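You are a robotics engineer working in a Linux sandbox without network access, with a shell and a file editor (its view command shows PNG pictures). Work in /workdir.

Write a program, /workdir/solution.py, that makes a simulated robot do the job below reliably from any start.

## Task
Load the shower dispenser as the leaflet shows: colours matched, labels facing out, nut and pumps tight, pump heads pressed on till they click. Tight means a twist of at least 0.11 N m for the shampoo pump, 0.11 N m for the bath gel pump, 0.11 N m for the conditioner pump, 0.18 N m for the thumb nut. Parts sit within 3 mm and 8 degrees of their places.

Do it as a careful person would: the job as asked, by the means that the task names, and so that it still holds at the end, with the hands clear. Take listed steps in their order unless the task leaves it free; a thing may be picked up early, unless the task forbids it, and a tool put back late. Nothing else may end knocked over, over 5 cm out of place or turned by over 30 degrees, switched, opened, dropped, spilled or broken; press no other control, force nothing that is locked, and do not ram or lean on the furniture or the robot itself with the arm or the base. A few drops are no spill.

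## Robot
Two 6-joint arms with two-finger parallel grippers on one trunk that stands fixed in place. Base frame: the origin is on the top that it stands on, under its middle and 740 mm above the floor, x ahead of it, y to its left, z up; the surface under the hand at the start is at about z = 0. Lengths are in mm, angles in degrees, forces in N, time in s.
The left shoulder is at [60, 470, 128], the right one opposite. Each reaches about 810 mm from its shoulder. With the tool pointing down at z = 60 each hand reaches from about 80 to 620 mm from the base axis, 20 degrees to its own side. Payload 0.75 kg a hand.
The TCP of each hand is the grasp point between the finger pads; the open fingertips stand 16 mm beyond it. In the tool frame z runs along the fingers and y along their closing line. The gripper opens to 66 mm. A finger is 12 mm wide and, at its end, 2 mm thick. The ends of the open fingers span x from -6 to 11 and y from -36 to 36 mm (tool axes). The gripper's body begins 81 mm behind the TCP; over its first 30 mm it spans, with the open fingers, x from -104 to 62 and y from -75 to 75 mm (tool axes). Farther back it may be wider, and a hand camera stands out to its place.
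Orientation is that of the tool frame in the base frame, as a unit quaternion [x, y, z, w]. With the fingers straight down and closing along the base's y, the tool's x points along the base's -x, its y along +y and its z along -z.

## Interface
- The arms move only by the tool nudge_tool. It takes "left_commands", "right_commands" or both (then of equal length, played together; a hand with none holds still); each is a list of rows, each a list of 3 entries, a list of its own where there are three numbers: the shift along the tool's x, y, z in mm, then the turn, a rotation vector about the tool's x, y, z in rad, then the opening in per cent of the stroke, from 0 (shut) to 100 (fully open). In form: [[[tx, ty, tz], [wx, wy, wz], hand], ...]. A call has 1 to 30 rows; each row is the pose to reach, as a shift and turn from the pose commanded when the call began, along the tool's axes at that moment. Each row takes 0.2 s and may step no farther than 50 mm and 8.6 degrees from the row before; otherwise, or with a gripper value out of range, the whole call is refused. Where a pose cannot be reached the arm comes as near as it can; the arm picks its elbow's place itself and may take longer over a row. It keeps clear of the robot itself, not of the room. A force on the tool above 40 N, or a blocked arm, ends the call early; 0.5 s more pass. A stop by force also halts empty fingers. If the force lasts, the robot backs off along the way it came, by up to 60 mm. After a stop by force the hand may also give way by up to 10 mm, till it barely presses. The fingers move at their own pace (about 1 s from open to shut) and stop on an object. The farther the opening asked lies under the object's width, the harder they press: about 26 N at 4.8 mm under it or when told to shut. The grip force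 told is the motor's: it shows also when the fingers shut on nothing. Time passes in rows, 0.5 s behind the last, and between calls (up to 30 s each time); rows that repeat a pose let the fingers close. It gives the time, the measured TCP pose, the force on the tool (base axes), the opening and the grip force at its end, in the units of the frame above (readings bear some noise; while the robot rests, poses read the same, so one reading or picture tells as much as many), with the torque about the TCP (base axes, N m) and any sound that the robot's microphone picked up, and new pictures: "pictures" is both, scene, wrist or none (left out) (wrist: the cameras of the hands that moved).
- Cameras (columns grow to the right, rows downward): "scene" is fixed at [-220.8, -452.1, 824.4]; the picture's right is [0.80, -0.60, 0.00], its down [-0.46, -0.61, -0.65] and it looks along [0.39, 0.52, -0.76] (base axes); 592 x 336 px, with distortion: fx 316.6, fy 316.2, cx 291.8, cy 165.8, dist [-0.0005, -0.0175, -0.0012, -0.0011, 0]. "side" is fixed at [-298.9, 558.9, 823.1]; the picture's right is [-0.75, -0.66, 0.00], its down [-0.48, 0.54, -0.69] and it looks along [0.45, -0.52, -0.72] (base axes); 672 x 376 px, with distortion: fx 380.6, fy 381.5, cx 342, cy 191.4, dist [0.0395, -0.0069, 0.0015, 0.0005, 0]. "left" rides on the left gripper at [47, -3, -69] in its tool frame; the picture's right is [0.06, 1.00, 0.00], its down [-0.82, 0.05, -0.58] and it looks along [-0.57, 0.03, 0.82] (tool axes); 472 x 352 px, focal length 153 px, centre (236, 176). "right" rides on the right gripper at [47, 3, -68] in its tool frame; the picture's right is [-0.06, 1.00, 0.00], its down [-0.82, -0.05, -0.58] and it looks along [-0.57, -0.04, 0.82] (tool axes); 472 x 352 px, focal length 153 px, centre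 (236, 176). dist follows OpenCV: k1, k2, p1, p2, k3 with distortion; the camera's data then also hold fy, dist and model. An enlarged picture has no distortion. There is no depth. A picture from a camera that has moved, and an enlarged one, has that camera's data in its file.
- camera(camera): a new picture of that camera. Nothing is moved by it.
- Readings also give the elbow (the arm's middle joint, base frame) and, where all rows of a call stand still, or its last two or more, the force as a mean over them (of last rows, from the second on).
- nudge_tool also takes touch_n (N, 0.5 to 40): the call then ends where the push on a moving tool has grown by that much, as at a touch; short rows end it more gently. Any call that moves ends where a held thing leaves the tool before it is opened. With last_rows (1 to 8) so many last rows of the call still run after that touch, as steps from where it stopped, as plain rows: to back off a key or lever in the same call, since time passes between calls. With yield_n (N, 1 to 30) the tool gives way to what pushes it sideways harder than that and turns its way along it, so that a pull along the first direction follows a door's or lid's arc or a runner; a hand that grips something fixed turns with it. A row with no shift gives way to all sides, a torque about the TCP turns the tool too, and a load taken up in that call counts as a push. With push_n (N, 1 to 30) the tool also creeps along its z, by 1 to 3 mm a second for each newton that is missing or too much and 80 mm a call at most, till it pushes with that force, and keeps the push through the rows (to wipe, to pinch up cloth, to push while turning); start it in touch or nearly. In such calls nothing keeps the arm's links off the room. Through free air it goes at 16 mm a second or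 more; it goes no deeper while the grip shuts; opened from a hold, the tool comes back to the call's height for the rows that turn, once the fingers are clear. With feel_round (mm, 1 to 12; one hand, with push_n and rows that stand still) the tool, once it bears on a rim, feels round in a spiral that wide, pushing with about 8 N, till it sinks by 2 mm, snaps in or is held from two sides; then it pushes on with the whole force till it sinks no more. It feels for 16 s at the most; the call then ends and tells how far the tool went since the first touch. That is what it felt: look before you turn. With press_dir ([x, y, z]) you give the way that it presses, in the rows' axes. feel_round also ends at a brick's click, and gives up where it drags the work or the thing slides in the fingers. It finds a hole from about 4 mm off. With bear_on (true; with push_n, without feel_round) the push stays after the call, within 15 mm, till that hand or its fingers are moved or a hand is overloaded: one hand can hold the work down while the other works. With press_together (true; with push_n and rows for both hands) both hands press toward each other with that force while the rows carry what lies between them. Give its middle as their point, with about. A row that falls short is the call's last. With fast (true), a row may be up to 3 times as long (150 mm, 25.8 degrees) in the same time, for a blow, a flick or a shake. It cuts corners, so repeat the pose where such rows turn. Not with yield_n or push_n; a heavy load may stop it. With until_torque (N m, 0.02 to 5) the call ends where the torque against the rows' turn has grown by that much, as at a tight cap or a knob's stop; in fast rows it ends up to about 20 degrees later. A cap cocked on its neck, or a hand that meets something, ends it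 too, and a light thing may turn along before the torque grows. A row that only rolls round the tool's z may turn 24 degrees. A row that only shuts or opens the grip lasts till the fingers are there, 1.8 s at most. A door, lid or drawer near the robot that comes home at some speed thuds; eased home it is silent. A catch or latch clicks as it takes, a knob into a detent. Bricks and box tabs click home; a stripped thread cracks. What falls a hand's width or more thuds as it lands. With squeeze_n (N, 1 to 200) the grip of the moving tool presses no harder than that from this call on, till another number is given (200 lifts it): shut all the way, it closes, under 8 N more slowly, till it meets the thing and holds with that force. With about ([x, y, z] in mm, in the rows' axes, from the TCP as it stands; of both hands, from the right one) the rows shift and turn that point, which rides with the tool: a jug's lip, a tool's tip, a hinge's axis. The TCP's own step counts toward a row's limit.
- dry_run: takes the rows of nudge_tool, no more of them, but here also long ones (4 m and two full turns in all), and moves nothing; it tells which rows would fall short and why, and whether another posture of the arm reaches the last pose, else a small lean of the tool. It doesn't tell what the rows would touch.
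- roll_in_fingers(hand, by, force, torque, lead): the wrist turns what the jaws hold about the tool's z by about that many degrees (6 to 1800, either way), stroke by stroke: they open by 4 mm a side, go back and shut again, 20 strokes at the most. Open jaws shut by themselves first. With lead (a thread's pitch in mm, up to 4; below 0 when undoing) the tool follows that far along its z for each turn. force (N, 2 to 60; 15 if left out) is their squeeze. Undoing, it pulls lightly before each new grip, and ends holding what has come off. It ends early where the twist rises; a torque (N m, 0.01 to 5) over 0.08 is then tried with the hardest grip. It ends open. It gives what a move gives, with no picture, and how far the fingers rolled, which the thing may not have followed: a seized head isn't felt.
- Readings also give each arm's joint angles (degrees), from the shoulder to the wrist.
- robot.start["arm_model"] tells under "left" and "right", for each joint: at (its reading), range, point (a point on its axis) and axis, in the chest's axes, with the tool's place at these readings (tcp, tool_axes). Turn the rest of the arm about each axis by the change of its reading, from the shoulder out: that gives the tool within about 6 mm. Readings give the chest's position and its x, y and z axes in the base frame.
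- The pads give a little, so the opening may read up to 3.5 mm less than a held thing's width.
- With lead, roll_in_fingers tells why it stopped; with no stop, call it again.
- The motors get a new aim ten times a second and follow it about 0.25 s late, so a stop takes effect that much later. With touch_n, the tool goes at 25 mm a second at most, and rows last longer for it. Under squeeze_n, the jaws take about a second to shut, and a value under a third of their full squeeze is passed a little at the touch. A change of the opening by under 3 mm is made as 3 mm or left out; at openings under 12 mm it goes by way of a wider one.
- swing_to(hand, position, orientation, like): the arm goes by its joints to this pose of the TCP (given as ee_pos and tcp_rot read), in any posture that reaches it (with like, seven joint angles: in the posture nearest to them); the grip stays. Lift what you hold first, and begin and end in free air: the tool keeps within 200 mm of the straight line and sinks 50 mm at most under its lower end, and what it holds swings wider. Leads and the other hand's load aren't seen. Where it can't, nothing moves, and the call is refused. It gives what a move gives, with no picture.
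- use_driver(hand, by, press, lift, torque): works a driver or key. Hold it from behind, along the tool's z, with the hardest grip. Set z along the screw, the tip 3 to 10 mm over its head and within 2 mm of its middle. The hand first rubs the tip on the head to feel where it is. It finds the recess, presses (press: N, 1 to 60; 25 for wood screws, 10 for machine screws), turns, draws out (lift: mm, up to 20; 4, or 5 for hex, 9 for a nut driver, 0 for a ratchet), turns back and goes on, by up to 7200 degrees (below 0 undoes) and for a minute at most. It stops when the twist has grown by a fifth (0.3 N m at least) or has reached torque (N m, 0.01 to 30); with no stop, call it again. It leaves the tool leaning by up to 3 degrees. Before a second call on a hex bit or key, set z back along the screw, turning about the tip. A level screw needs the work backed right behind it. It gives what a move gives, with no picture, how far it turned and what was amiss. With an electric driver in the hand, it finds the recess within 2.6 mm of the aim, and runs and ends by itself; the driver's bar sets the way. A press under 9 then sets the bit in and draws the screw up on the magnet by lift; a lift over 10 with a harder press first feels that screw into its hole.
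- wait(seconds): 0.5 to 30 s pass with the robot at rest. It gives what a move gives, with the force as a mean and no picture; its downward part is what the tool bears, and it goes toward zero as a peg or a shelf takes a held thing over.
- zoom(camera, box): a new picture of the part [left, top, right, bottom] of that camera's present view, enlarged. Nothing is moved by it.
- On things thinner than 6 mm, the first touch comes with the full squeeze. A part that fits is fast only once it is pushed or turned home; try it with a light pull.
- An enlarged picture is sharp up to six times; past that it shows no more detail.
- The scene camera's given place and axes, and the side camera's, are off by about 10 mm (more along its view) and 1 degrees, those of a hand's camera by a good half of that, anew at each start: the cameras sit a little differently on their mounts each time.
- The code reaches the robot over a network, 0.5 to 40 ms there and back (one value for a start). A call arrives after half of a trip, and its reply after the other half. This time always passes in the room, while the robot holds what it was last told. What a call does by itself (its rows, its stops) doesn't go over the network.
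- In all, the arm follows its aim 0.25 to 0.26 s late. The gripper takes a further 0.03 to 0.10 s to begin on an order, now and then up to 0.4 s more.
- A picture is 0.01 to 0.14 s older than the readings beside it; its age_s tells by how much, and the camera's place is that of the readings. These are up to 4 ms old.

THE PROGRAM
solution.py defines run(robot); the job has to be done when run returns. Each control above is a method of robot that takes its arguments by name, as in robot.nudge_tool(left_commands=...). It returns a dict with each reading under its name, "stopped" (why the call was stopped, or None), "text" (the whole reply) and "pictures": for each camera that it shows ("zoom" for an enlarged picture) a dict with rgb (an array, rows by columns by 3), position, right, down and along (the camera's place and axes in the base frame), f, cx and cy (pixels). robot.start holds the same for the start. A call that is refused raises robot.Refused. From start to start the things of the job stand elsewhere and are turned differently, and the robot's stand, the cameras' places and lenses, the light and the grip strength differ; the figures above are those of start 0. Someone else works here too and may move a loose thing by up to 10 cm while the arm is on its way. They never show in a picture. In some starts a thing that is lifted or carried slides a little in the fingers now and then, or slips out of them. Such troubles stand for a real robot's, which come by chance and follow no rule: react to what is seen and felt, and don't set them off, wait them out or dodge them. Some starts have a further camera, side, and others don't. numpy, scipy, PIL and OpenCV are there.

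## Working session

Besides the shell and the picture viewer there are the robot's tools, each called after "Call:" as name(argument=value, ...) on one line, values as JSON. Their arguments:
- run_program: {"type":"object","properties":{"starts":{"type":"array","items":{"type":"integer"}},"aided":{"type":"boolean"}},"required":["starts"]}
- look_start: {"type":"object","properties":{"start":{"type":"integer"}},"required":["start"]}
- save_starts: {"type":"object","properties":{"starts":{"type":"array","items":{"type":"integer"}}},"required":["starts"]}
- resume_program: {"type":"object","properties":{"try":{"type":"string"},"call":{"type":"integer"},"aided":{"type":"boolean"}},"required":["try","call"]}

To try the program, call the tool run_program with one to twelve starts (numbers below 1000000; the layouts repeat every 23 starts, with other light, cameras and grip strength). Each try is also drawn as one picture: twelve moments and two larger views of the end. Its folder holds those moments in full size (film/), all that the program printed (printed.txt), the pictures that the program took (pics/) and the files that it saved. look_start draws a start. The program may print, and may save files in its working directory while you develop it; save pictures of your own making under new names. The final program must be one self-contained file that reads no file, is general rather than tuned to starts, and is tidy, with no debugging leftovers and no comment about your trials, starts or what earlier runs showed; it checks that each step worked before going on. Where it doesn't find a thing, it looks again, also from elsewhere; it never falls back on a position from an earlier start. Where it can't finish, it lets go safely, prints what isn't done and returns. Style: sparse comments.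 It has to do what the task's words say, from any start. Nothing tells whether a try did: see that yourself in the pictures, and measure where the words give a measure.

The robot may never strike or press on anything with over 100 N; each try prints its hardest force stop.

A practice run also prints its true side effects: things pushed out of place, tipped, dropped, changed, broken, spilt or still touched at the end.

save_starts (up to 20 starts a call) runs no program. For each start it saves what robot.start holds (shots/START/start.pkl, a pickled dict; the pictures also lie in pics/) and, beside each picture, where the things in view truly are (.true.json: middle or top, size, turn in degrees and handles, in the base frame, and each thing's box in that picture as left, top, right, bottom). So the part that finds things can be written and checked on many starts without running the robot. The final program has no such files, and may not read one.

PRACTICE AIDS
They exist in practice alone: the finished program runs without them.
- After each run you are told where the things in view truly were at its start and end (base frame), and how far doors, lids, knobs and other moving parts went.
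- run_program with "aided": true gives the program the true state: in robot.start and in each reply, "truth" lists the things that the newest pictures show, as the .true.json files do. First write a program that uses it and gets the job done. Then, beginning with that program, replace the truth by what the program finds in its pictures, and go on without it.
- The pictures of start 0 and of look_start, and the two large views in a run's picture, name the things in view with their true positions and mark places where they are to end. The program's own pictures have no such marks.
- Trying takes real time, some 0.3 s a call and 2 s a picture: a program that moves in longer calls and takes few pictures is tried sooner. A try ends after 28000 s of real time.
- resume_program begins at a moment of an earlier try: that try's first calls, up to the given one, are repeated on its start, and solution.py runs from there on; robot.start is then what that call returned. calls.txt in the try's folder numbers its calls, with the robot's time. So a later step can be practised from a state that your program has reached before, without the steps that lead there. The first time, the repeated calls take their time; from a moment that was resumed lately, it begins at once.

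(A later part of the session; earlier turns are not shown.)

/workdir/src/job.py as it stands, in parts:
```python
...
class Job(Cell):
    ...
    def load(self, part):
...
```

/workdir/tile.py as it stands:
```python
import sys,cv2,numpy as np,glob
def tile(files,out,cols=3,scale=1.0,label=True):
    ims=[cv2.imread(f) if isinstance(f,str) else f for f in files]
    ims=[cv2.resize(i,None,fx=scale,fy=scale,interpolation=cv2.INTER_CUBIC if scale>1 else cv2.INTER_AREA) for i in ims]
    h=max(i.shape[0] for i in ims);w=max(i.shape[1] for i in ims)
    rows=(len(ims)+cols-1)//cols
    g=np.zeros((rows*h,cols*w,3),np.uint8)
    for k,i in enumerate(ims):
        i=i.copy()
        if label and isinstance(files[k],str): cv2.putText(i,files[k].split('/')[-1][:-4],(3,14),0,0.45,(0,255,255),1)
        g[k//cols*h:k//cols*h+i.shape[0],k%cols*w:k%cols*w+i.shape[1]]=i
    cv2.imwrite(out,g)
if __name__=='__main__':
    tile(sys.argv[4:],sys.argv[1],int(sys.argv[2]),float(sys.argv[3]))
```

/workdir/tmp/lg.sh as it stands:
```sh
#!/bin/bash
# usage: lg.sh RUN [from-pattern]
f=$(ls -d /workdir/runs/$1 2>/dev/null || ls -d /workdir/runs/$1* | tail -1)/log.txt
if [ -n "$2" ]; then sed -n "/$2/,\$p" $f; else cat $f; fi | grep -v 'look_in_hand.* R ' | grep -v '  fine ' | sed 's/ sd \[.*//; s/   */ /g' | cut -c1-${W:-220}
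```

Call:
run_program(starts=[46,47,48,49,50,51,52,53,54,55,56,68], aided=true)

```text
start 46: the program ran to its end; ended at 1161 s after 1365 calls; force stops 0; side effects: none; picture: runs/050_start46/film.png
truly, at the start (base frame, mm): square shampoo bottle middle [197.0, 318.0, 63.0], turned -106.0 degrees; square bath gel bottle middle [268.0, 210.0, 63.0], turned -94.0 degrees; square conditioner bottle middle [291.0, 431.0, 63.0], turned -105.0 degrees; locking yoke middle [20.0, 231.0, 3.0], turned -62.0 degrees; thumb nut middle [153.0, -98.0, 8.0], turned -104.0 degrees; shampoo pump middle [220.0, -282.0, 79.0], turned -90.0 degrees; bath gel pump middle [220.0, -158.0, 79.0], turned -90.0 degrees; conditioner pump middle [220.0, -220.0, 79.0], turned -90.0 degrees; shampoo pump head middle [28.0, -199.0, 11.0], turned -122.0 degrees; bath gel pump head middle [-16.0, -275.0, 11.0], turned -129.0 degrees; conditioner pump head middle [137.0, -191.0, 11.0], turned -110.0 degrees; leaflet middle [464.0, 78.0, 133.0], turned -88.0 degrees
truly, at the end (base frame, mm): square shampoo bottle middle [160.0, 111.0, 71.0], turned -90.0 degrees; square bath gel bottle middle [160.0, 50.0, 71.0], turned -90.0 degrees; square conditioner bottle middle [161.0, -9.0, 71.0], turned -90.0 degrees; locking yoke middle [182.0, 51.0, 116.0], turned -89.0 degrees; thumb nut middle [212.0, 50.0, 126.0], turned 146.0 degrees; shampoo pump middle [160.0, 111.0, 85.0], turned -156.0 degrees; bath gel pump middle [160.0, 50.0, 85.0], turned -140.0 degrees; conditioner pump middle [161.0, -9.0, 85.0], turned -145.0 degrees; shampoo pump head middle [150.0, 111.0, 152.0], turned -90.0 degrees; bath gel pump head middle [150.0, 49.0, 152.0], turned -89.0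 degrees; conditioner pump head middle [150.0, -9.0, 152.0], turned -90.0 degrees
ok real 1693 in calls 1550 23:20:28

start 47: the program ran to its end; ended at 1034 s after 1313 calls; force stops 0; side effects: none; picture: runs/050_start47/film.png
truly, at the start (base frame, mm): square shampoo bottle middle [191.0, 221.0, 63.0], turned -109.0 degrees; square bath gel bottle middle [259.0, 119.0, 63.0], turned -99.0 degrees; square conditioner bottle middle [303.0, 280.0, 63.0], turned -105.0 degrees; locking yoke middle [53.0, 175.0, 17.0], turned -95.0 degrees; thumb nut middle [27.0, -285.0, 8.0], turned -60.0 degrees; shampoo pump middle [220.0, -382.0, 79.0], turned -90.0 degrees; bath gel pump middle [220.0, -258.0, 79.0], turned -90.0 degrees; conditioner pump middle [220.0, -320.0, 79.0], turned -90.0 degrees; shampoo pump head middle [136.0, -288.0, 11.0], turned -71.0 degrees; bath gel pump head middle [138.0, -361.0, 11.0], turned -57.0 degrees; conditioner pump head middle [-4.0, -159.0, 11.0], turned -117.0 degrees; leaflet middle [456.0, -58.0, 133.0], turned -82.0 degrees
truly, at the end (base frame, mm): square shampoo bottle middle [159.0, 10.0, 71.0], turned -89.0 degrees; square bath gel bottle middle [161.0, -50.0, 71.0], turned -90.0 degrees; square conditioner bottle middle [160.0, -109.0, 71.0], turned -90.0 degrees; locking yoke middle [182.0, -49.0, 116.0], turned -89.0 degrees; thumb nut middle [212.0, -50.0, 126.0], turned -102.0 degrees; shampoo pump middle [159.0, 10.0, 85.0], turned -105.0 degrees; bath gel pump middle [161.0, -50.0, 85.0], turned -131.0 degrees; conditioner pump middle [160.0, -109.0, 85.0], turned -133.0 degrees; shampoo pump head middle [149.0, 10.0, 152.0], turned -90.0 degrees; bath gel pump head middle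 [150.0, -50.0, 152.0], turned -90.0 degrees; conditioner pump head middle [149.0, -109.0, 152.0], turned -89.0 degrees
ok real 1542 in calls 1371 23:20:34

start 48: the program ran to its end; ended at 1117 s after 1330 calls; force stops 0; side effects: none; picture: runs/050_start48/film.png
truly, at the start (base frame, mm): square shampoo bottle middle [246.0, 212.0, 63.0], turned -74.0 degrees; square bath gel bottle middle [287.0, -3.0, 63.0], turned -66.0 degrees; square conditioner bottle middle [166.0, 327.0, 63.0], turned -100.0 degrees; locking yoke middle [5.0, 183.0, 13.0], turned -99.0 degrees; thumb nut middle [-4.0, -245.0, 8.0], turned -60.0 degrees; shampoo pump middle [220.0, -382.0, 79.0], turned -90.0 degrees; bath gel pump middle [220.0, -258.0, 79.0], turned -90.0 degrees; conditioner pump middle [220.0, -320.0, 79.0], turned -90.0 degrees; shampoo pump head middle [9.0, -192.0, 11.0], turned -96.0 degrees; bath gel pump head middle [91.0, -352.0, 11.0], turned -92.0 degrees; conditioner pump head middle [-10.0, -108.0, 11.0], turned -88.0 degrees; leaflet middle [524.0, 86.0, 133.0], turned -92.0 degrees
truly, at the end (base frame, mm): square shampoo bottle middle [160.0, 11.0, 71.0], turned -89.0 degrees; square bath gel bottle middle [161.0, -49.0, 71.0], turned -90.0 degrees; square conditioner bottle middle [161.0, -110.0, 71.0], turned -90.0 degrees; locking yoke middle [182.0, -49.0, 116.0], turned -89.0 degrees; thumb nut middle [212.0, -50.0, 126.0], turned -4.0 degrees; shampoo pump middle [160.0, 11.0, 85.0], turned -130.0 degrees; bath gel pump middle [161.0, -49.0, 85.0], turned -157.0 degrees; conditioner pump middle [161.0, -110.0, 85.0], turned -123.0 degrees; shampoo pump head middle [149.0, 10.0, 152.0], turned -89.0 degrees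; bath gel pump head middle [150.0, -49.0, 152.0], turned -90.0 degrees; conditioner pump head middle [150.0, -110.0, 152.0], turned -90.0 degrees
ok real 1539 in calls 1379 23:20:52

start 49: the program ran to its end; ended at 1068 s after 1308 calls; force stops 0; side effects: none; picture: runs/050_start49/film.png
truly, at the start (base frame, mm): square shampoo bottle middle [152.0, 173.0, 63.0], turned -119.0 degrees; square bath gel bottle middle [226.0, 123.0, 63.0], turned -98.0 degrees; square conditioner bottle middle [163.0, 255.0, 63.0], turned -66.0 degrees; locking yoke middle [50.0, 251.0, 16.0], turned -84.0 degrees; thumb nut middle [69.0, -159.0, 8.0], turned -102.0 degrees; shampoo pump middle [220.0, -382.0, 79.0], turned -90.0 degrees; bath gel pump middle [220.0, -258.0, 79.0], turned -90.0 degrees; conditioner pump middle [220.0, -320.0, 79.0], turned -90.0 degrees; shampoo pump head middle [76.0, -323.0, 11.0], turned -93.0 degrees; bath gel pump head middle [149.0, -317.0, 11.0], turned -95.0 degrees; conditioner pump head middle [149.0, -263.0, 11.0], turned -91.0 degrees; leaflet middle [396.0, 9.0, 133.0], turned -100.0 degrees
truly, at the end (base frame, mm): square shampoo bottle middle [159.0, 10.0, 71.0], turned -90.0 degrees; square bath gel bottle middle [160.0, -49.0, 71.0], turned -90.0 degrees; square conditioner bottle middle [161.0, -109.0, 71.0], turned -90.0 degrees; locking yoke middle [181.0, -49.0, 116.0], turned -89.0 degrees; thumb nut middle [212.0, -50.0, 126.0], turned -124.0 degrees; shampoo pump middle [159.0, 10.0, 85.0], turned -151.0 degrees; bath gel pump middle [160.0, -49.0, 85.0], turned -130.0 degrees; conditioner pump middle [161.0, -109.0, 85.0], turned -137.0 degrees; shampoo pump head middle [148.0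, 10.0, 152.0], turned -90.0 degrees; bath gel pump head middle [149.0, -49.0, 152.0], turned -90.0 degrees; conditioner pump head middle [150.0, -109.0, 152.0], turned -89.0 degrees
the bath gel pump is not where it was
ok real 1472 in calls 1309 23:20:03

start 50: the program ran to its end; ended at 1069 s after 1309 calls; force stops 0; side effects: none; picture: runs/050_start50/film.png
truly, at the start (base frame, mm): square shampoo bottle middle [302.0, 197.0, 63.0], turned -95.0 degrees; square bath gel bottle middle [179.0, 120.0, 63.0], turned -82.0 degrees; square conditioner bottle middle [215.0, 323.0, 63.0], turned -94.0 degrees; locking yoke middle [63.0, 221.0, 17.0], turned -64.0 degrees; thumb nut middle [60.0, -104.0, 8.0], turned -63.0 degrees; shampoo pump middle [220.0, -382.0, 79.0], turned -90.0 degrees; bath gel pump middle [220.0, -258.0, 79.0], turned -90.0 degrees; conditioner pump middle [220.0, -320.0, 79.0], turned -90.0 degrees; shampoo pump head middle [91.0, -293.0, 11.0], turned -69.0 degrees; bath gel pump head middle [5.0, -343.0, 11.0], turned -61.0 degrees; conditioner pump head middle [125.0, -193.0, 11.0], turned -118.0 degrees; leaflet middle [457.0, -84.0, 133.0], turned -75.0 degrees
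truly, at the end (base frame, mm): square shampoo bottle middle [161.0, 9.0, 71.0], turned -90.0 degrees; square bath gel bottle middle [161.0, -50.0, 71.0], turned -90.0 degrees; square conditioner bottle middle [160.0, -109.0, 71.0], turned -89.0 degrees; locking yoke middle [182.0, -50.0, 116.0], turned -90.0 degrees; thumb nut middle [212.0, -50.0, 126.0], turned -169.0 degrees; shampoo pump middle [161.0, 9.0, 85.0], turned -114.0 degrees; bath gel pump middle [161.0, -50.0, 85.0], turned -143.0 degrees; conditioner pump middle [160.0, -109.0, 85.0], turned -121.0 degrees; shampoo pump head middle [150.0, 9.0, 152.0], turned -91.0 degrees; bath gel pump head middle [150.0, -50.0, 152.0], turned -90.0 degrees; conditioner pump head middle [150.0, -109.0, 152.0], turned -91.0 degrees
ok real 1474 in calls 1311 23:20:50

start 51: the program ran to its end; ended at 1073 s after 1293 calls; force stops 0; side effects: none; picture: runs/050_start51/film.png
truly, at the start (base frame, mm): square shampoo bottle middle [285.0, 351.0, 63.0], turned -50.0 degrees; square bath gel bottle middle [190.0, 246.0, 63.0], turned -74.0 degrees; square conditioner bottle middle [199.0, 399.0, 63.0], turned -47.0 degrees; locking yoke middle [62.0, 183.0, 3.0], turned -87.0 degrees; thumb nut middle [11.0, -143.0, 8.0], turned -107.0 degrees; shampoo pump middle [220.0, -282.0, 79.0], turned -90.0 degrees; bath gel pump middle [220.0, -158.0, 79.0], turned -90.0 degrees; conditioner pump middle [220.0, -220.0, 79.0], turned -90.0 degrees; shampoo pump head middle [135.0, -214.0, 11.0], turned -60.0 degrees; bath gel pump head middle [45.0, -199.0, 11.0], turned -68.0 degrees; conditioner pump head middle [90.0, -84.0, 11.0], turned -58.0 degrees; leaflet middle [429.0, -73.0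, 133.0], turned -73.0 degrees
truly, at the end (base frame, mm): square shampoo bottle middle [160.0, 109.0, 71.0], turned -90.0 degrees; square bath gel bottle middle [159.0, 50.0, 71.0], turned -89.0 degrees; square conditioner bottle middle [161.0, -9.0, 71.0], turned -90.0 degrees; locking yoke middle [181.0, 51.0, 116.0], turned -90.0 degrees; thumb nut middle [212.0, 50.0, 126.0], turned -13.0 degrees; shampoo pump middle [160.0, 109.0, 85.0], turned -125.0 degrees; bath gel pump middle [159.0, 50.0, 85.0], turned -153.0 degrees; conditioner pump middle [161.0, -9.0, 85.0], turned -140.0 degrees; shampoo pump head middle [149.0, 109.0, 152.0], turned -90.0 degrees; bath gel pump head middle [148.0, 50.0, 152.0], turned -90.0 degrees; conditioner pump head middle [150.0, -9.0, 152.0], turned -90.0 degrees
the bath gel head is not where it was
ok real 1585 in calls 1397 23:20:08

start 52: the program ran to its end; ended at 2558 s after 3225 calls; force stops 0; side effects: hk nut on the floor; picture: runs/050_start52/film.png
truly, at the start (base frame, mm): square shampoo bottle middle [132.0, 347.0, 63.0], turned -57.0 degrees; square bath gel bottle middle [188.0, 240.0, 63.0], turned -116.0 degrees; square conditioner bottle middle [311.0, 335.0, 63.0], turned -89.0 degrees; locking yoke middle [25.0, 191.0, 3.0], turned -63.0 degrees; thumb nut middle [-4.0, -151.0, 8.0], turned -122.0 degrees; shampoo pump middle [220.0, -282.0, 79.0], turned -90.0 degrees; bath gel pump middle [220.0, -158.0, 79.0], turned -90.0 degrees; conditioner pump middle [220.0, -220.0, 79.0], turned -90.0 degrees; shampoo pump head middle [147.0, -191.0, 11.0], turned -72.0 degrees; bath gel pump head middle [133.0, -278.0, 11.0], turned -99.0 degrees; conditioner pump head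 middle [130.0, -97.0, 11.0], turned -116.0 degrees; leaflet middle [475.0, 59.0, 133.0], turned -81.0 degrees
truly, at the end (base frame, mm): square shampoo bottle middle [160.0, 110.0, 71.0], turned -92.0 degrees; square bath gel bottle middle [159.0, 49.0, 71.0], turned -90.0 degrees; square conditioner bottle middle [160.0, -10.0, 71.0], turned -91.0 degrees; locking yoke middle [79.0, 45.0, 6.0], turned -97.0 degrees; thumb nut middle [-2051.0, -558.0, -732.0], turned 50.0 degrees; shampoo pump middle [160.0, 110.0, 87.0], turned 120.0 degrees; bath gel pump middle [159.0, 49.0, 87.0], turned 110.0 degrees; conditioner pump middle [160.0, -10.0, 87.0], turned 100.0 degrees; shampoo pump head middle [147.0, -191.0, 11.0], turned -72.0 degrees; bath gel pump head middle [149.0, 49.0, 154.0], turned -90.0 degrees; conditioner pump head middle [149.0, -10.0, 154.0], turned -90.0 degrees
the right arm was stopped: stopped in row 5 (right hand): the held thing left the tool; the commanded pose is now the measured one
the nut is not to be seen on the dispenser
the nut is not to be seen on the dispenser
the nut is not on its seat
the fingers missed the nut
the fingers missed the nut
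the place for the nut is not to be made out
the left arm was stopped: stopped in row 2 (left hand): the held thing left the tool; the commanded pose is now the measured one
the fingers missed the nut
FAILED nut
the shampoo pump is not tight
the shampoo pump is not tight
the shampoo pump is not tight
the bath gel pump is not tight
the shampoo pump is not tight
the shampoo pump is not tight
the shampoo pump is not tight
the shampoo pump is not tight
the shampoo pump is not tight
the shampoo pump is not tight
FAILED shampoo pump
ok real 2261 in calls 1935 23:20:54

start 53: the program ran to its end; ended at 1029 s after 1255 calls; force stops 0; side effects: none; picture: runs/050_start53/film.png
truly, at the start (base frame, mm): square shampoo bottle middle [182.0, 196.0, 63.0], turned -72.0 degrees; square bath gel bottle middle [111.0, 126.0, 63.0], turned -88.0 degrees; square conditioner bottle middle [262.0, 212.0, 63.0], turned -81.0 degrees; locking yoke middle [-6.0, 184.0, 11.0], turned -94.0 degrees; thumb nut middle [4.0, -117.0, 8.0], turned -92.0 degrees; shampoo pump middle [220.0, -382.0, 79.0], turned -90.0 degrees; bath gel pump middle [220.0, -258.0, 79.0], turned -90.0 degrees; conditioner pump middle [220.0, -320.0, 79.0], turned -90.0 degrees; shampoo pump head middle [38.0, -187.0, 11.0], turned -95.0 degrees; bath gel pump head middle [12.0, -285.0, 11.0], turned -95.0 degrees; conditioner pump head middle [46.0, -235.0, 11.0], turned -97.0 degrees; leaflet middle [453.0, 48.0, 133.0], turned -99.0 degrees
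truly, at the end (base frame, mm): square shampoo bottle middle [159.0, 9.0, 71.0], turned -90.0 degrees; square bath gel bottle middle [160.0, -49.0, 71.0], turned -90.0 degrees; square conditioner bottle middle [161.0, -111.0, 71.0], turned -90.0 degrees; locking yoke middle [181.0, -50.0, 116.0], turned -90.0 degrees; thumb nut middle [212.0, -50.0, 126.0], turned 21.0 degrees; shampoo pump middle [159.0, 9.0, 85.0], turned -120.0 degrees; bath gel pump middle [160.0, -49.0, 85.0], turned -133.0 degrees; conditioner pump middle [161.0, -111.0, 85.0], turned -129.0 degrees; shampoo pump head middle [149.0, 9.0, 152.0], turned -90.0 degrees; bath gel pump head middle [149.0, -49.0, 152.0], turned -90.0 degrees; conditioner pump head middle [150.0, -111.0, 152.0], turned -90.0 degrees
the conditioner head is not where it was
ok real 1426 in calls 1255 23:20:32

start 54: the program ran to its end; ended at 1043 s after 1296 calls; force stops 0; side effects: none; picture: runs/050_start54/film.png
truly, at the start (base frame, mm): square shampoo bottle middle [328.0, 130.0, 63.0], turned -69.0 degrees; square bath gel bottle middle [190.0, 172.0, 63.0], turned -89.0 degrees; square conditioner bottle middle [140.0, 246.0, 63.0], turned -50.0 degrees; locking yoke middle [36.0, 170.0, 17.0], turned -92.0 degrees; thumb nut middle [-1.0, -255.0, 8.0], turned -75.0 degrees; shampoo pump middle [220.0, -382.0, 79.0], turned -90.0 degrees; bath gel pump middle [220.0, -258.0, 79.0], turned -90.0 degrees; conditioner pump middle [220.0, -320.0, 79.0], turned -90.0 degrees; shampoo pump head middle [96.0, -314.0, 11.0], turned -122.0 degrees; bath gel pump head middle [22.0, -308.0, 11.0], turned -100.0 degrees; conditioner pump head middle [29.0, -160.0, 11.0], turned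 -111.0 degrees; leaflet middle [470.0, -109.0, 133.0], turned -90.0 degrees
truly, at the end (base frame, mm): square shampoo bottle middle [160.0, 11.0, 71.0], turned -90.0 degrees; square bath gel bottle middle [161.0, -49.0, 71.0], turned -90.0 degrees; square conditioner bottle middle [160.0, -111.0, 71.0], turned -90.0 degrees; locking yoke middle [182.0, -49.0, 116.0], turned -89.0 degrees; thumb nut middle [212.0, -50.0, 126.0], turned -125.0 degrees; shampoo pump middle [160.0, 11.0, 85.0], turned -119.0 degrees; bath gel pump middle [161.0, -49.0, 85.0], turned -127.0 degrees; conditioner pump middle [160.0, -111.0, 85.0], turned -116.0 degrees; shampoo pump head middle [149.0, 10.0, 152.0], turned -88.0 degrees; bath gel pump head middle [150.0, -50.0, 152.0], turned -89.0 degrees; conditioner pump head middle [149.0, -111.0, 152.0], turned -90.0 degrees
the yoke is not where it was
ok real 1546 in calls 1390 23:20:02

start 55: the program ran to its end; ended at 1001 s after 1236 calls; force stops 0; side effects: none; picture: runs/050_start55/film.png
truly, at the start (base frame, mm): square shampoo bottle middle [244.0, 281.0, 63.0], turned -104.0 degrees; square bath gel bottle middle [271.0, 191.0, 63.0], turned -98.0 degrees; square conditioner bottle middle [176.0, 387.0, 63.0], turned -57.0 degrees; locking yoke middle [106.0, 265.0, 13.0], turned -89.0 degrees; thumb nut middle [23.0, -94.0, 8.0], turned -68.0 degrees; shampoo pump middle [220.0, -332.0, 79.0], turned -90.0 degrees; bath gel pump middle [220.0, -208.0, 79.0], turned -90.0 degrees; conditioner pump middle [220.0, -270.0, 79.0], turned -90.0 degrees; shampoo pump head middle [74.0, -260.0, 11.0], turned -83.0 degrees; bath gel pump head middle [-27.0, -329.0, 11.0], turned -89.0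 degrees; conditioner pump head middle [23.0, -151.0, 11.0], turned -81.0 degrees; leaflet middle [429.0, 1.0, 133.0], turned -95.0 degrees
truly, at the end (base frame, mm): square shampoo bottle middle [159.0, 60.0, 71.0], turned -90.0 degrees; square bath gel bottle middle [161.0, 1.0, 71.0], turned -90.0 degrees; square conditioner bottle middle [161.0, -59.0, 71.0], turned -90.0 degrees; locking yoke middle [181.0, 1.0, 116.0], turned -89.0 degrees; thumb nut middle [212.0, 0.0, 126.0], turned 10.0 degrees; shampoo pump middle [159.0, 60.0, 85.0], turned -119.0 degrees; bath gel pump middle [161.0, 1.0, 85.0], turned -155.0 degrees; conditioner pump middle [161.0, -59.0, 85.0], turned -131.0 degrees; shampoo pump head middle [148.0, 60.0, 152.0], turned -90.0 degrees; bath gel pump head middle [150.0, 1.0, 152.0], turned -89.0 degrees; conditioner pump head middle [150.0, -59.0, 152.0], turned -90.0 degrees
ok real 1399 in calls 1259 23:20:51

start 56: the program ran to its end; ended at 1048 s after 1227 calls; force stops 0; side effects: none; picture: runs/050_start56/film.png
truly, at the start (base frame, mm): square shampoo bottle middle [98.0, -320.0, 63.0], turned 116.0 degrees; square bath gel bottle middle [-29.0, -128.0, 63.0], turned 75.0 degrees; square conditioner bottle middle [-5.0, -273.0, 63.0], turned 124.0 degrees; locking yoke middle [231.0, -340.0, 17.0], turned 82.0 degrees; thumb nut middle [318.0, 40.0, 8.0], turned 126.0 degrees; shampoo pump middle [80.0, 282.0, 79.0], turned 90.0 degrees; bath gel pump middle [80.0, 158.0, 79.0], turned 90.0 degrees; conditioner pump middle [80.0, 220.0, 79.0], turned 90.0 degrees; shampoo pump head middle [246.0, 96.0, 11.0], turned 82.0 degrees; bath gel pump head middle [167.0, 251.0, 11.0], turned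 88.0 degrees; conditioner pump head middle [204.0, 152.0, 11.0], turned 84.0 degrees
truly, at the end (base frame, mm): square shampoo bottle middle [140.0, -110.0, 71.0], turned 92.0 degrees; square bath gel bottle middle [141.0, -50.0, 71.0], turned 90.0 degrees; square conditioner bottle middle [141.0, 9.0, 71.0], turned 90.0 degrees; locking yoke middle [119.0, -50.0, 116.0], turned 90.0 degrees; thumb nut middle [88.0, -50.0, 126.0], turned 171.0 degrees; shampoo pump middle [140.0, -110.0, 85.0], turned 176.0 degrees; bath gel pump middle [141.0, -50.0, 85.0], turned 9.0 degrees; conditioner pump middle [141.0, 9.0, 85.0], turned 6.0 degrees; shampoo pump head middle [151.0, -110.0, 152.0], turned 90.0 degrees; bath gel pump head middle [152.0, -50.0, 152.0], turned 89.0 degrees; conditioner pump head middle [151.0, 9.0, 152.0], turned 90.0 degrees
ok real 1469 in calls 1317 23:20:29

start 68: the program ran to its end; ended at 1124 s after 1289 calls; force stops 0; side effects: none; picture: runs/050_start68/film.png
truly, at the start (base frame, mm): square shampoo bottle middle [149.0, 283.0, 63.0], turned -77.0 degrees; square bath gel bottle middle [201.0, 202.0, 63.0], turned -103.0 degrees; square conditioner bottle middle [252.0, 396.0, 63.0], turned -86.0 degrees; locking yoke middle [17.0, 247.0, 19.0], turned -71.0 degrees; thumb nut middle [159.0, -148.0, 8.0], turned -103.0 degrees; shampoo pump middle [220.0, -332.0, 79.0], turned -90.0 degrees; bath gel pump middle [220.0, -208.0, 79.0], turned -90.0 degrees; conditioner pump middle [220.0, -270.0, 79.0], turned -90.0 degrees; shampoo pump head middle [66.0, -126.0, 11.0], turned -54.0 degrees; bath gel pump head middle [86.0, -352.0, 11.0], turned -84.0 degrees; conditioner pump head middle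 [66.0, -220.0, 11.0], turned -68.0 degrees; leaflet middle [443.0, 12.0, 133.0], turned -109.0 degrees
truly, at the end (base frame, mm): square shampoo bottle middle [159.0, 59.0, 71.0], turned -90.0 degrees; square bath gel bottle middle [161.0, 1.0, 71.0], turned -90.0 degrees; square conditioner bottle middle [161.0, -60.0, 71.0], turned -89.0 degrees; locking yoke middle [182.0, 1.0, 116.0], turned -89.0 degrees; thumb nut middle [212.0, 0.0, 126.0], turned 29.0 degrees; shampoo pump middle [159.0, 59.0, 85.0], turned -132.0 degrees; bath gel pump middle [161.0, 1.0, 85.0], turned -142.0 degrees; conditioner pump middle [161.0, -60.0, 85.0], turned -130.0 degrees; shampoo pump head middle [149.0, 59.0, 152.0], turned -90.0 degrees; bath gel pump head middle [150.0, 1.0, 152.0], turned -90.0 degrees; conditioner pump head middle [150.0, -60.0, 152.0], turned -90.0 degrees
the shampoo head is not where it was
ok real 1539 in calls 1350 23:20:08
```

```bash
cd /workdir; W=200 tmp/lg.sh 050_start52 '> do nut' | grep -v 'make_out.* R \|fit_apart\|<listcomp>' | head -150
```

```text
 323 233.3 > do nut
 323 233.3 > load nut
 323 233.3 > bring nut
 323 233.3 > inspect nut
 326 238.2 < go left T([290. 450. 320.] y180 l180) q[ 5. -22. 94. 0. 107. 5.]
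 329 242.8 < go right T([ 15.2 -107.4 134.4] y-108 l180) q[ 97. 4. 104. -0. 73. 26.]
 330 242.8 fit#139 look brass R 0.96 n298 [1.3 0.7 -0.9 | -0.1 0.0 -3.4]
 331 242.8 fit#140 look brass 0.94 n298 [0.0 -0.0 -0.1 | -0.0 0.0 -0.1]
 333 242.8 < plan_to_seat {9.7, right, {T([ 0.6 2.3 18. ] y-105 l180), 26.4, 8, T([0. 0. 0.] y0 l0)}, T([209.6 51.8 118.5] y105 l0)}
 333 242.8 > take right nut {T([ 0.6 2.3 18. ] y-105 l180), 26.4, 8, T([0. 0. 0.] y0 l0)}
 336 247.7 < go right T([ -5.6 -149.3 57.6] y-61 l180) q[102. 4. 120. 0. 57. -17.]
 337 247.7 fit#141 look brass 0.84 n355 [0.9 -0.4 0.6 | 0.1 0.0 -0.3]
 337 247.7 fit#142 look brass R 0.81 n356 [0.9 -0.4 0.7 | 0.4 0.0 -0.6]
 339 249.3 < settle True [-0.1 1.1 1.7 | 0.2 -0.2 -0.1]
 340 249.3 fit#143 look brass 0.83 n378 [0.1 0.3 -0.2 | 0.0 -0.0 0.2]
 340 249.3 fit#144 look brass R 0.83 n379 [0.0 0.3 -0.2 | 0.3 0.0 0.8]
 342 251.1 < settle True [-0.6 1.3 1.7 | 0.0 -0.1 -0.4]
 343 251.1 fit#145 look brass 0.77 n442 [0.2 0.1 -0.4 | 0.0 -0.0 0.3]
 343 251.1 fit#146 look brass R 0.78 n443 [0.2 0.1 -0.4 | 0.3 -0.0 0.8]
 344 252.0 < settle True [-0.6 0.2 0.1 | 0.1 0.1 0.0]
 345 253.1 < set_opening 0.0 -> 25.9 32N
 347 254.4 fit#147 look_in_hand brass 0.84 n356 [-0.1 -0.2 -0.3 | 0.1 0.0 0.1]
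 349 256.7 ! nudge_tool stopped in row 5 (right hand): the held thing left the tool; the commanded pose is now the ['heard: thud']
 349 256.7 > recover nut the right arm was stopped: stopped in row 5 (right hand): the held thing left the tool; th
 350 257.4 < set_opening 0.0 -> 0.0 26N
 351 258.8 < set_opening 38.4 -> 38.0 0N
 352 259.9 > load nut
 352 259.9 > bring nut
 356 263.6 < go right T([ 15.3 -106. 268.8] y-108 l180) q[97. 2. 80. -0. 98. 25.]
 360 265.9 < go right T([ -89.4 -186.4 253.9] y-111 l165) q[125. -13. 101. -13. 84. 57.]
 364 269.1 < go right T([ 93.6 -142.2 253.9] y-45 l165) q[ 76. -11. 98. 13. 85. -59.]
 365 269.1 patches #1 nut [[38.0, -120.0, 10.0], [132.0, 70.0, 103.0]] truth {'c': [40.0, -119.0, 8.0], 'tilt': 180, 'yaw': 93.0, 'z': [0.0, 15.0]}
 368 274.1 < go right T([139.8 -98.7 118.9] y-76 l165) q[ 74. -0. 114. 9. 55. -34.]
 372 278.4 < go right T([ 6.5 -151.8 137.8] y-156 l150) q[117. -4. 118. -32. 71. 106.]
 376 282.4 < go right T([ 40.6 -70.9 138.8] y-86 l180) q[93. 10. 95. -0. 76. -1.]
 377 282.4 > make_out nut [ 37.9 -120.23 10. ] (.., .., ..)
 377 282.4 patches #2 nut [[40.0, -118.0, 4.0], [40.0, -110.0, -18.0]] truth {'c': [40.0, -119.0, 8.0], 'tilt': 180, 'yaw': 93.0, 'z': [0.0, 15.0]}
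 377 282.4 note make_out 0.91 0.93 [ 39.6 -119.26 -4.29] -4.4 tq 0.01 tw -0.03 F [0.1, -0.4, 4.0] [40.0, -119.0, 8.0] [0.0, 15.0] 93.0 180
 377 282.4 note make_out 0.66 177.73 [ 39.63 -119.64 16.14] 0.64 tq 0.01 tw -0.03 F [0.1, -0.4, 4.0] [40.0, -119.0, 8.0] [0.0, 15.0] 93.0 180
 377 282.4 note make_out 0.5 139.91 [ 39.94 -125.68 12.4 ] -7.44 tq 0.01 tw -0.03 F [0.1, -0.4, 4.0] [40.0, -119.0, 8.0] [0.0, 15.0] 93.0 180
 377 282.4 note make_out 0.62 38.41 [ 39.03 -112.69 -3.98] -8.34 tq 0.01 tw -0.03 F [0.1, -0.4, 4.0] [40.0, -119.0, 8.0] [0.0, 15.0] 93.0 180
 377 282.4 note make_out 0.57 35.68 [ 35.82 -114.77 -4.08] -8.16 tq 0.01 tw -0.03 F [0.1, -0.4, 4.0] [40.0, -119.0, 8.0] [0.0, 15.0] 93.0 180
 377 282.4 note make_out 0.7 175.2 [ 39.86 -119.67 16.18] 0.15 tq 0.01 tw -0.03 F [0.1, -0.4, 4.0] [40.0, -119.0, 8.0] [0.0, 15.0] 93.0 180
 377 282.4 < make_out True
 377 282.4 < make_out T([ 39.6 -119.3 -4.3] y1 l0) mid [ 40. -119. 3.] truth {'c': [40.0, -119.0, 8.0], 'tilt': 180, 'yaw': 93.0, 'z': [0.0, 15.0]}
 377 282.4 > inspect nut
 380 287.0 < go right T([ 42.6 -70. 129.5] y-87 l180) q[93. 11. 96. -0. 74. -1.]
 381 287.0 fit#203 look brass R 0.97 n299 [-0.7 0.3 -0.7 | -0.1 0.0 2.8]
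 382 287.0 fit#204 look brass 0.97 n299 [-0.0 -0.0 -0.2 | -0.0 0.0 0.0]
 383 287.0 < plan_to_seat {9.7, right, {T([ 0.6 2.3 18. ] y-105 l180), 26.4, 8, T([0. 0. 0.] y0 l0)}, T([209.6 51.8 118.5] y105 l0)}
 383 287.0 > take right nut {T([ 0.6 2.3 18. ] y-105 l180), 26.4, 8, T([0. 0. 0.] y0 l0)}
 386 290.1 < go right T([ 39.4 -116.6 52.8] y-102 l180) q[ 93. 8. 115. 0. 57. 15.]
 387 290.1 fit#205 look brass 0.76 n350 [0.9 -0.3 0.7 | 0.1 -0.0 -0.1]
 387 290.1 fit#206 look brass R 0.78 n351 [0.9 -0.4 0.9 | 0.2 -0.1 0.3]
 388 291.0 < settle True [-0.4 1.3 0.9 | 0.2 0.1 0.2]
 389 291.0 fit#207 look brass 0.75 n375 [0.2 -0.1 -0.3 | -0.0 -0.0 -0.2]
 389 291.0 fit#208 look brass R 0.75 n376 [0.2 -0.1 -0.3 | 0.1 -0.1 -0.1]
 391 292.8 < settle True [-0.1 0.6 0.5 | -0.2 0.2 -0.1]
 392 292.8 fit#209 look brass 0.71 n437 [0.1 0.2 -0.4 | -0.1 -0.0 -0.7]
 392 292.8 fit#210 look brass R 0.70 n438 [0.1 0.3 -0.5 | -0.1 -0.1 -1.0]
 394 294.8 < settle True [-0.1 0.6 -2.1 | -0.0 -0.0 0.3]
 395 295.7 < set_opening 0.0 -> 25.3 33N
 397 297.0 fit#211 look_in_hand brass 0.75 n321 [0.2 1.4 -0.4 | -0.1 0.0 0.1]
 400 302.1 < go right T([208.5 51.9 177.7] y-0 l180) q[ 74. 44. 32. -0. 104. -106.]
 400 302.1 > line_up right (10, 3) [0. 0. 0.]
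 403 302.1 fit#213 look_in_hand brass 0.65 n604 [-0.0 0.0 0.2 | -0.2 -0.0 0.0]
 403 302.1 fit#215 home None 0.82 n1094 [-2.5 -0.4 -1.0 | 0.1 -1.2 0.0]
 403 302.1 fit#216 home None R 0.82 n1094 [-2.5 -0.4 -1.0 | 0.1 -1.3 0.0]
 403 302.1 < home miss [-4.0 0.2 -39.2 | 0.2 -1.2 0.1] hold T([ 1.1 0.2 20.5] y-106 l180) op 25.3
 406 305.2 < settle True [0.0 -0.4 0.8 | 0.1 -0.1 -0.2]
 409 305.2 fit#217 look_in_hand brass 0.66 n644 [-0.0 -0.0 0.0 | -0.1 -0.0 0.0]
 409 305.2 fit#219 home None 0.83 n1013 [-0.3 0.1 -0.1 | 0.0 -0.0 -0.1]
 409 305.2 fit#220 home None R 0.83 n1011 [-0.3 0.0 -0.1 | 0.0 -0.0 -0.1]
 409 305.2 < home miss [-0.3 -0.3 -19.8 | 0.1 -0.1 -0.2] hold T([ 1.1 0.2 20.4] y-106 l180) op 25.3
 418 312.9 < settle False [0.3 -0.5 -0.5 | -0.6 0.1 0.0]
 421 312.9 fit#221 look_in_hand brass 0.68 n668 [0.0 -0.0 0.0 | -0.1 -0.0 0.1]
 421 312.9 fit#223 home None 0.84 n1013 [0.1 -0.2 -0.1 | 0.0 -0.0 -0.1]
 421 312.9 fit#224 home None R 0.84 n1018 [0.1 -0.2 -0.1 | -0.0 -0.0 -0.1]
 421 312.9 < home miss [0.4 -0.6 -14.1 | -0.5 0.2 -0.1] hold T([ 1.1 0.2 20.4] y-106 l180) op 25.3
 423 315.0 < settle True [0.1 -0.0 -1.2 | -0.3 0.2 0.2]
 426 315.0 fit#225 look_in_hand brass 0.66 n669 [0.1 0.1 0.1 | 0.1 0.0 0.0]
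 426 315.0 fit#227 home None 0.83 n1020 [-0.1 0.0 -0.0 | -0.2 0.0 0.1]
 426 315.0 fit#228 home None R 0.83 n1021 [-0.1 -0.0 -0.0 | -0.2 0.0 0.1]
 426 315.0 < home miss [-0.1 -0.1 -14.8 | -0.6 0.3 0.3] hold T([ 1.2 0.2 20.3] y-106 l180) op 25.3
 426 315.0 > slide_in right T([205.5 51.3 137.7] y-1 l179)
 427 316.6 note slide_in 7.45 7.04 tq -0.06 tw 0.00 F [0.3, 0.8, 3.3] [209.0, 49.0, 137.0] [129.0, 145.0] 195.0 179
 428 317.4 note slide_in 4.4 6.85 tq 0.01 tw 0.04 F [-1.2, -3.9, 6.6] [209.0, 49.0, 137.0] [129.0, 144.0] 195.0 179
 428 317.4 < slide_in True
 428 317.4 > let_go right 45
 430 319.7 < set_opening 34.4 -> 34.3 0N
 431 320.8 > check right nut 5.9 2.2
 431 320.8 > measure right nut 5.9
 433 320.8 fit#229 view None 0.81 n1228 [-2.0 -0.3 -0.3 | -0.1 -1.0 0.0]
 433 320.8 fit#230 view None R 0.81 n1229 [-2.1 -0.3 -0.3 | -0.0 -1.0 0.0]
 436 327.8 < go right T([181.9 38.7 244.9] y175 l150) q[ 88. 38. 36. -31. 106. 83.]
 438 327.8 fit#231 view None 0.94 n445 [-0.9 -0.5 -1.3 | -0.0 -0.2 -0.1]
 438 327.8 fit#232 measure brass 0.17 n614 [-0.9 -0.3 -0.8 | 0.2 -0.3 -0.0]
 438 327.8 fit#233 measure brass R 0.45 n603 [-3.9 -0.6 -7.8 | 0.2 -3.0 0.0]
 438 327.8 note measure 0.45 [-3.95 -0.59 -1.87] [ 0.15 -3.01 0.02] tq 0.04 tw -0.03 F [1.7, 22.5, 6.4] [203.0, 50.0, 132.0] [115.0, 149.0] 189.0 136
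 438 327.8 > recover nut the nut is not to be seen on the dispenser
 439 328.8 < set_opening 66.0 -> 66.0 0N
 440 330.3 > load nut
 440 330.3 > bring nut
 443 334.9 < go right T([ 290. -450. 320.] y180 l180) q[ 5. -22. 94. -0. 108. 5.]
 446 339.2 < go left T([226.1 13.7 275.8] y110 l180) q[ 70. 34. 30. 0. 116. -0.]
 450 341.8 < go left T([290.5 107.7 258.7] y69 l165) q[ 52. 9. 75. 13. 89. -59.]
 454 345.4 < go left T([114.3 48.4 258.7] y151 l165) q[ 89. 7. 76. -13. 89. 58.]
 455 345.4 patches #3 nut [[202.0, 54.0, 133.0], [231.0, -258.0, 123.0]] truth {'c': [203.0, 50.0, 132.0], 'tilt': 136, 'yaw': 189.0, 'z': [115.0, 149.0]}
 458 349.6 < go left T([115.5 20.6 247.1] y123 l165) q[86. 10. 75. -7. 82. 30.]
 462 352.0 < go left T([295.2 80.3 247.1] y94 l165) q[ 56. 10. 75. 7. 82. -30.]
 466 354.2 < go left T([217.4 15.2 269.2] y109 l180) q[ 71. 30. 38. -0. 112. -0.]
 467 354.2 > make_out nut [201.55 53.56 133.45] (.., .., ..)
 467 354.2 patches #4 nut [[202.0, 52.0, 132.0], [203.0, 57.0, 156.0]] truth {'c': [203.0, 50.0, 132.0], 'tilt': 136, 'yaw': 189.0, 'z': [115.0, 149.0]}
 467 354.2 note make_out 0.69 138.0 [195.57 51.84 138.51] 118.64 tq -0.05 tw -0.03 F [-5.0, 17.1, -9.4] [203.0, 50.0, 132.0] [115.0, 149.0] 189.0 136
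 467 354.2 note make_out 0.8 41.44 [209.25 51.08 123.92] 119.27 tq -0.05 tw -0.03 F [-5.0, 17.1, -9.4] [203.0, 50.0, 132.0] [115.0, 149.0] 189.0 136
 467 354.2 note make_out 0.63 129.03 [196.16 50. 136.74] 117.19 tq -0.05 tw -0.03 F [-5.0, 17.1, -9.4] [203.0, 50.0, 132.0] [115.0, 149.0] 189.0 136
 467 354.2 note make_out 0.71 137.93 [195.48 51.92 138.26] 118.41 tq -0.05 tw -0.03 F [-5.0, 17.1, -9.4] [203.0, 50.0, 132.0] [115.0, 149.0] 189.0 136
 467 354.2 note make_out 0.79 42.79 [209.65 51.31 124.42] 119.52 tq -0.05 tw -0.03 F [-5.0, 17.1, -9.4] [203.0, 50.0, 132.0] [115.0, 149.0] 189.0 136
 467 354.2 note make_out 0.79 41.78 [209.19 50.65 123.73] 119.05 tq -0.05 tw -0.03 F [-5.0, 17.1, -9.4] [203.0, 50.0, 132.0] [115.0, 149.0] 189.0 136
 467 354.2 < make_out True
 467 354.2 < make_out T([209.3 51.1 123.9] y177 l41) mid [204. 51. 130.] truth {'c': [203.0, 50.0, 132.0], 'tilt': 136, 'yaw': 189.0, 'z': [115.0, 149.0]}
 467 354.2 > inspect nut
 470 359.0 < go left T([215. 13.2 260.9] y108 l180) q[ 71. 30. 41. 0. 110. -0.]
 471 359.0 fit#288 look brass R 0.79 n284 [0.4 0.5 -0.1 | 2.3 -0.9 -1.3]
 472 359.0 fit#289 look brass 0.82 n283 [-0.0 -0.0 0.2 | -0.2 0.1 0.0]
 472 359.0 fit#290 look brass R 0.83 n284 [-0.0 0.0 0.3 | 0.2 -0.0 -0.3]
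 474 359.0 < plan_to_seat {12.7, left, {T([-5. 0. 16.7] y-0 l160), 26.4, 8, T([0. 0. 0.] y0 l0)}, T([209.6 51.8 118.5] y-180 l0)}
 474 359.0 > take left nut {T([-5. 0. 16.7] y-0 l160), 26.4, 8, T([0. 0. 0.] y0 l0)}
 477 364.3 < go left T([202.2 51.7 179.8] y175 l158) q[ 81. 13. 85. -22. 79. 80.]
 478 364.3 fit#291 look brass 0.77 n450 [-1.2 -1.1 0.8 | -0.2 -0.2 0.3]
 478 364.3 fit#292 look brass R 0.78 n450 [-1.2 -1.0 1.2 | -0.4 -2.2 1.4]
 479 365.2 < settle True [0.4 -1.3 -1.4 | 0.3 0.0 -0.1]
 480 365.2 fit#293 look brass 0.74 n464 [0.0 -0.1 -0.1 | 0.6 -1.5 0.2]
 480 365.2 fit#294 look brass R 0.76 n464 [0.0 -0.1 0.1 | -0.1 -3.2 1.6]
 481 366.3 < settle True [0.0 -0.6 0.7 | 0.1 -0.2 -0.0]
 482 366.3 fit#295 look brass 0.70 n508 [0.2 -0.1 -0.8 | -0.3 1.2 -0.5]
 482 366.3 fit#296 look brass R 0.73 n508 [-0.1 -0.2 -0.8 | -0.9 2.8 -0.9]
 488 371.1 < settle False [-0.2 -0.3 1.5 | -0.2 0.7 -0.2]
 489 372.2 < set_opening 0.0 -> 25.3 33N
 491 373.6 fit#297 look_in_hand brass 0.27 n309 [7.5 0.0 -5.2 | 0.0 0.0 0.2]
 494 376.2 < go left T([211.5 51.8 171.9] y-178 l160) q[62. 25. 69. 17. 97. 64.]
 494 376.2 > line_up left (10, 3) [0. 0. 0.]
 497 376.2 fit#299 look_in_hand brass 0.73 n893 [-0.1 0.1 0.0 | 0.1 0.0 -0.1]
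 497 376.2 fit#301 home None 0.83 n1083 [-0.2 -0.8 -1.3 | 0.8 0.5 -0.1]
 497 376.2 fit#302 home None R 0.83 n1085 [-0.2 -0.8 -1.3 | 0.8 0.5 -0.1]
 497 376.2 < home miss [-1.3 -0.3 -38.8 | 0.6 0.5 0.1] hold T([-3.3 -0.4 14.6] y1 l160) op 25.3
 498 377.9 < settle True [0.6 0.2 0.5 | -0.2 -0.0 -0.1]
 501 377.9 fit#303 look_in_hand brass 0.71 n844 [-0.0 -0.0 -0.0 | 0.0 -0.0 0.0]
 501 377.9 fit#305 home None 0.78 n1053 [0.2 -0.1 0.0 | -0.1 0.1 -0.1]
 501 377.9 fit#306 home None R 0.78 n1048 [0.2 -0.1 0.0 | -0.1 0.1 -0.1]
```

```bash
cd /workdir; ls runs/050_start52/sets | head -20; ls runs/*/sets/*.pkl | wc -l; ls tmp/*.py; python - <<'E'
import pickle,glob,numpy as np
for f in sorted(glob.glob('runs/*/sets/*.pkl')):
    d=pickle.load(open(f,'rb'))
    if d['key'][0]=='nut' and d['step']<6: print(f,len(d['pics']),d['truth'])
E
```

```text
001.pkl
002.pkl
003.pkl
004.pkl
005.pkl
006.pkl
007.pkl
008.pkl
009.pkl
010.pkl
011.pkl
012.pkl
101
tmp/ba.py
tmp/base1.py
tmp/base2.py
tmp/build.py
tmp/cal1.py
tmp/calls.py
tmp/col.py
tmp/dr.py
tmp/dry.py
tmp/dry3.py
tmp/dry4.py
tmp/dry5.py
tmp/dry6.py
tmp/e1.py
tmp/e10.py
tmp/e11.py
tmp/e12.py
tmp/e13.py
tmp/e14.py
tmp/e15.py
tmp/e16.py
tmp/e17.py
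tmp/e18.py
tmp/e19.py
tmp/e2.py
tmp/e3.py
tmp/e4.py
tmp/e5.py
tmp/e6.py
tmp/e7.py
tmp/e8.py
tmp/e9.py
tmp/exp_head.py
tmp/fing1.py
tmp/fing2.py
tmp/fing3.py
tmp/fits.py
tmp/hand1.py
tmp/head2.py
tmp/joint.py
tmp/lay.py
tmp/lk.py
tmp/mont.py
tmp/parts0.py
tmp/pole.py
tmp/pump2.py
tmp/pump3.py
tmp/refit.py
tmp/resp.py
tmp/scale.py
tmp/showlog.py
tmp/slides.py
tmp/stiff.py
tmp/strain.py
tmp/strain2.py
tmp/sub.py
tmp/t_base.py
tmp/t_cal.py
tmp/t_col.py
tmp/t_cost.py
tmp/t_find.py
tmp/t_foot.py
tmp/t_lay.py
tmp/t_mask.py
tmp/t_out.py
tmp/t_plan.py
tmp/t_rest.py
tmp/t_route.py
tmp/t_sets.py
tmp/t_show.py
tmp/t_view.py
tmp/t_way.py
tmp/tri.py
tmp/v1.py
tmp/var.py
tmp/wrap.py
tmp/wrap_bak.py
tmp/wrap_drop.py
tmp/zooms.py
runs/044_start4/sets/007.pkl 3 {'c': [79.0, -78.0, 8.0], 'tilt': 0, 'yaw': 26.0, 'z': [0.0, 15.0]}
runs/045_start4/sets/004.pkl 3 {'c': [87.0, -86.0, 8.0], 'tilt': 0, 'yaw': 41.0, 'z': [0.0, 15.0]}
runs/047_start23/sets/002.pkl 3 {'c': [317.0, -15.0, 11.0], 'tilt': 43, 'yaw': 51.0, 'z': [-8.0, 29.0]}
runs/047_start23/sets/004.pkl 3 {'c': [317.0, -15.0, 11.0], 'tilt': 43, 'yaw': 51.0, 'z': [-8.0, 29.0]}
runs/047_start23/sets/005.pkl 3 {'c': [317.0, -15.0, 11.0], 'tilt': 43, 'yaw': 51.0, 'z': [-8.0, 29.0]}
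runs/047_start23/sets/007.pkl 3 {'c': [317.0, -15.0, 11.0], 'tilt': 43, 'yaw': 51.0, 'z': [-8.0, 29.0]}
runs/047_start23/sets/008.pkl 3 {'c': [317.0, -15.0, 11.0], 'tilt': 43, 'yaw': 51.0, 'z': [-8.0, 29.0]}
runs/050_start52/sets/002.pkl 3 {'c': [40.0, -119.0, 8.0], 'tilt': 180, 'yaw': 93.0, 'z': [0.0, 15.0]}
runs/050_start52/sets/004.pkl 3 {'c': [203.0, 50.0, 132.0], 'tilt': 136, 'yaw': 189.0, 'z': [115.0, 149.0]}
runs/050_start52/sets/006.pkl 3 {'c': [204.0, 50.0, 132.0], 'tilt': 136, 'yaw': 192.0, 'z': [115.0, 149.0]}
runs/050_start52/sets/008.pkl 3 {'c': [211.0, 50.0, 126.0], 'tilt': 180, 'yaw': 0.0, 'z': [118.0, 133.0]}
runs/050_start52/sets/010.pkl 3 {'c': [212.0, 50.0, 126.0], 'tilt': 180, 'yaw': 1.0, 'z': [118.0, 133.0]}
runs/050_start52/sets/012.pkl 3 {'c': [166.0, 51.0, 147.0], 'tilt': 180, 'yaw': 22.0, 'z': [139.0, 154.0]}
```

```bash
cd /workdir; cat tmp/t_sets.py; python - <<'E'
import pickle,glob,numpy as np,cv2,sys
sys.path[:0]=['.']
from tile import tile
ims=[]
for f in ['runs/045_start4/sets/004.pkl','runs/047_start23/sets/002.pkl','runs/050_start52/sets/002.pkl','runs/050_start52/sets/004.pkl']:
    d=pickle.load(open(f,'rb'))
    ims+=[p['rgb'][...,::-1].copy() for p in d['pics']]
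tile(ims,'tmp/a.png',3)
E
```

```text
import sys,glob,pickle,time; sys.path[:0]=['/workdir/src']
from job import *
from devvis import draw
np.set_printoptions(suppress=True,linewidth=200,precision=1)
MID={'bottle':[0,0,63],'pump':[0,0,-33.3],'head':[-10.6,0,10.5],'yoke':[22,0,2.5],'nut':[0,0,7.5]}
START=pickle.load(open('/workdir/shots/0/start.pkl','rb'))
def load(f):
    d=pickle.load(open(f,'rb')); j=Job(SimpleNamespace(start=START)); B=d['base']; j.calib.x[24:]=*B[:2,3],heading(B)
    for k,T in d['parts'].items(): j.parts[k].T=T
    j.fixed+=[Thing(RACK,T,'wood') for T in d['fixed'][1:]]
    pics=[]
    for p in d['pics']:
        q=Picture.__new__(Picture); q.rgb=np.float32(p['rgb']); q.h,q.w=q.rgb.shape[:2]; q.T,q.f,q.centre,q.table,q.tool,q.masks=p['T'],p['f'],p['centre'],p['table'],p['tool'],{}
        q.fingers=Thing(finger_shape(p['opening']),q.tool,'black'); pics.append(q)
    return j,j.parts[d['key']],pics,d
if __name__=='__main__':
    rows=[]
    for a in sys.argv[1:]:
        r,n=a.split(':'); j,part,pics,d=load(glob.glob(f'/workdir/runs/{r}*/sets/{int(n):03d}.pkl')[-1])
        ims=[np.uint8(p.rgb[...,::-1]) for p in pics[:3]]; ms=[np.uint8(np.dstack([p.mask(part.tint)]*3)*255) for p in pics[:3]]
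        rows.append(np.hstack([cv2.resize(i,(260,194),interpolation=cv2.INTER_AREA) for i in ims+ms]))
    cv2.imwrite('/workdir/tmp/a.png',np.vstack(rows))
```

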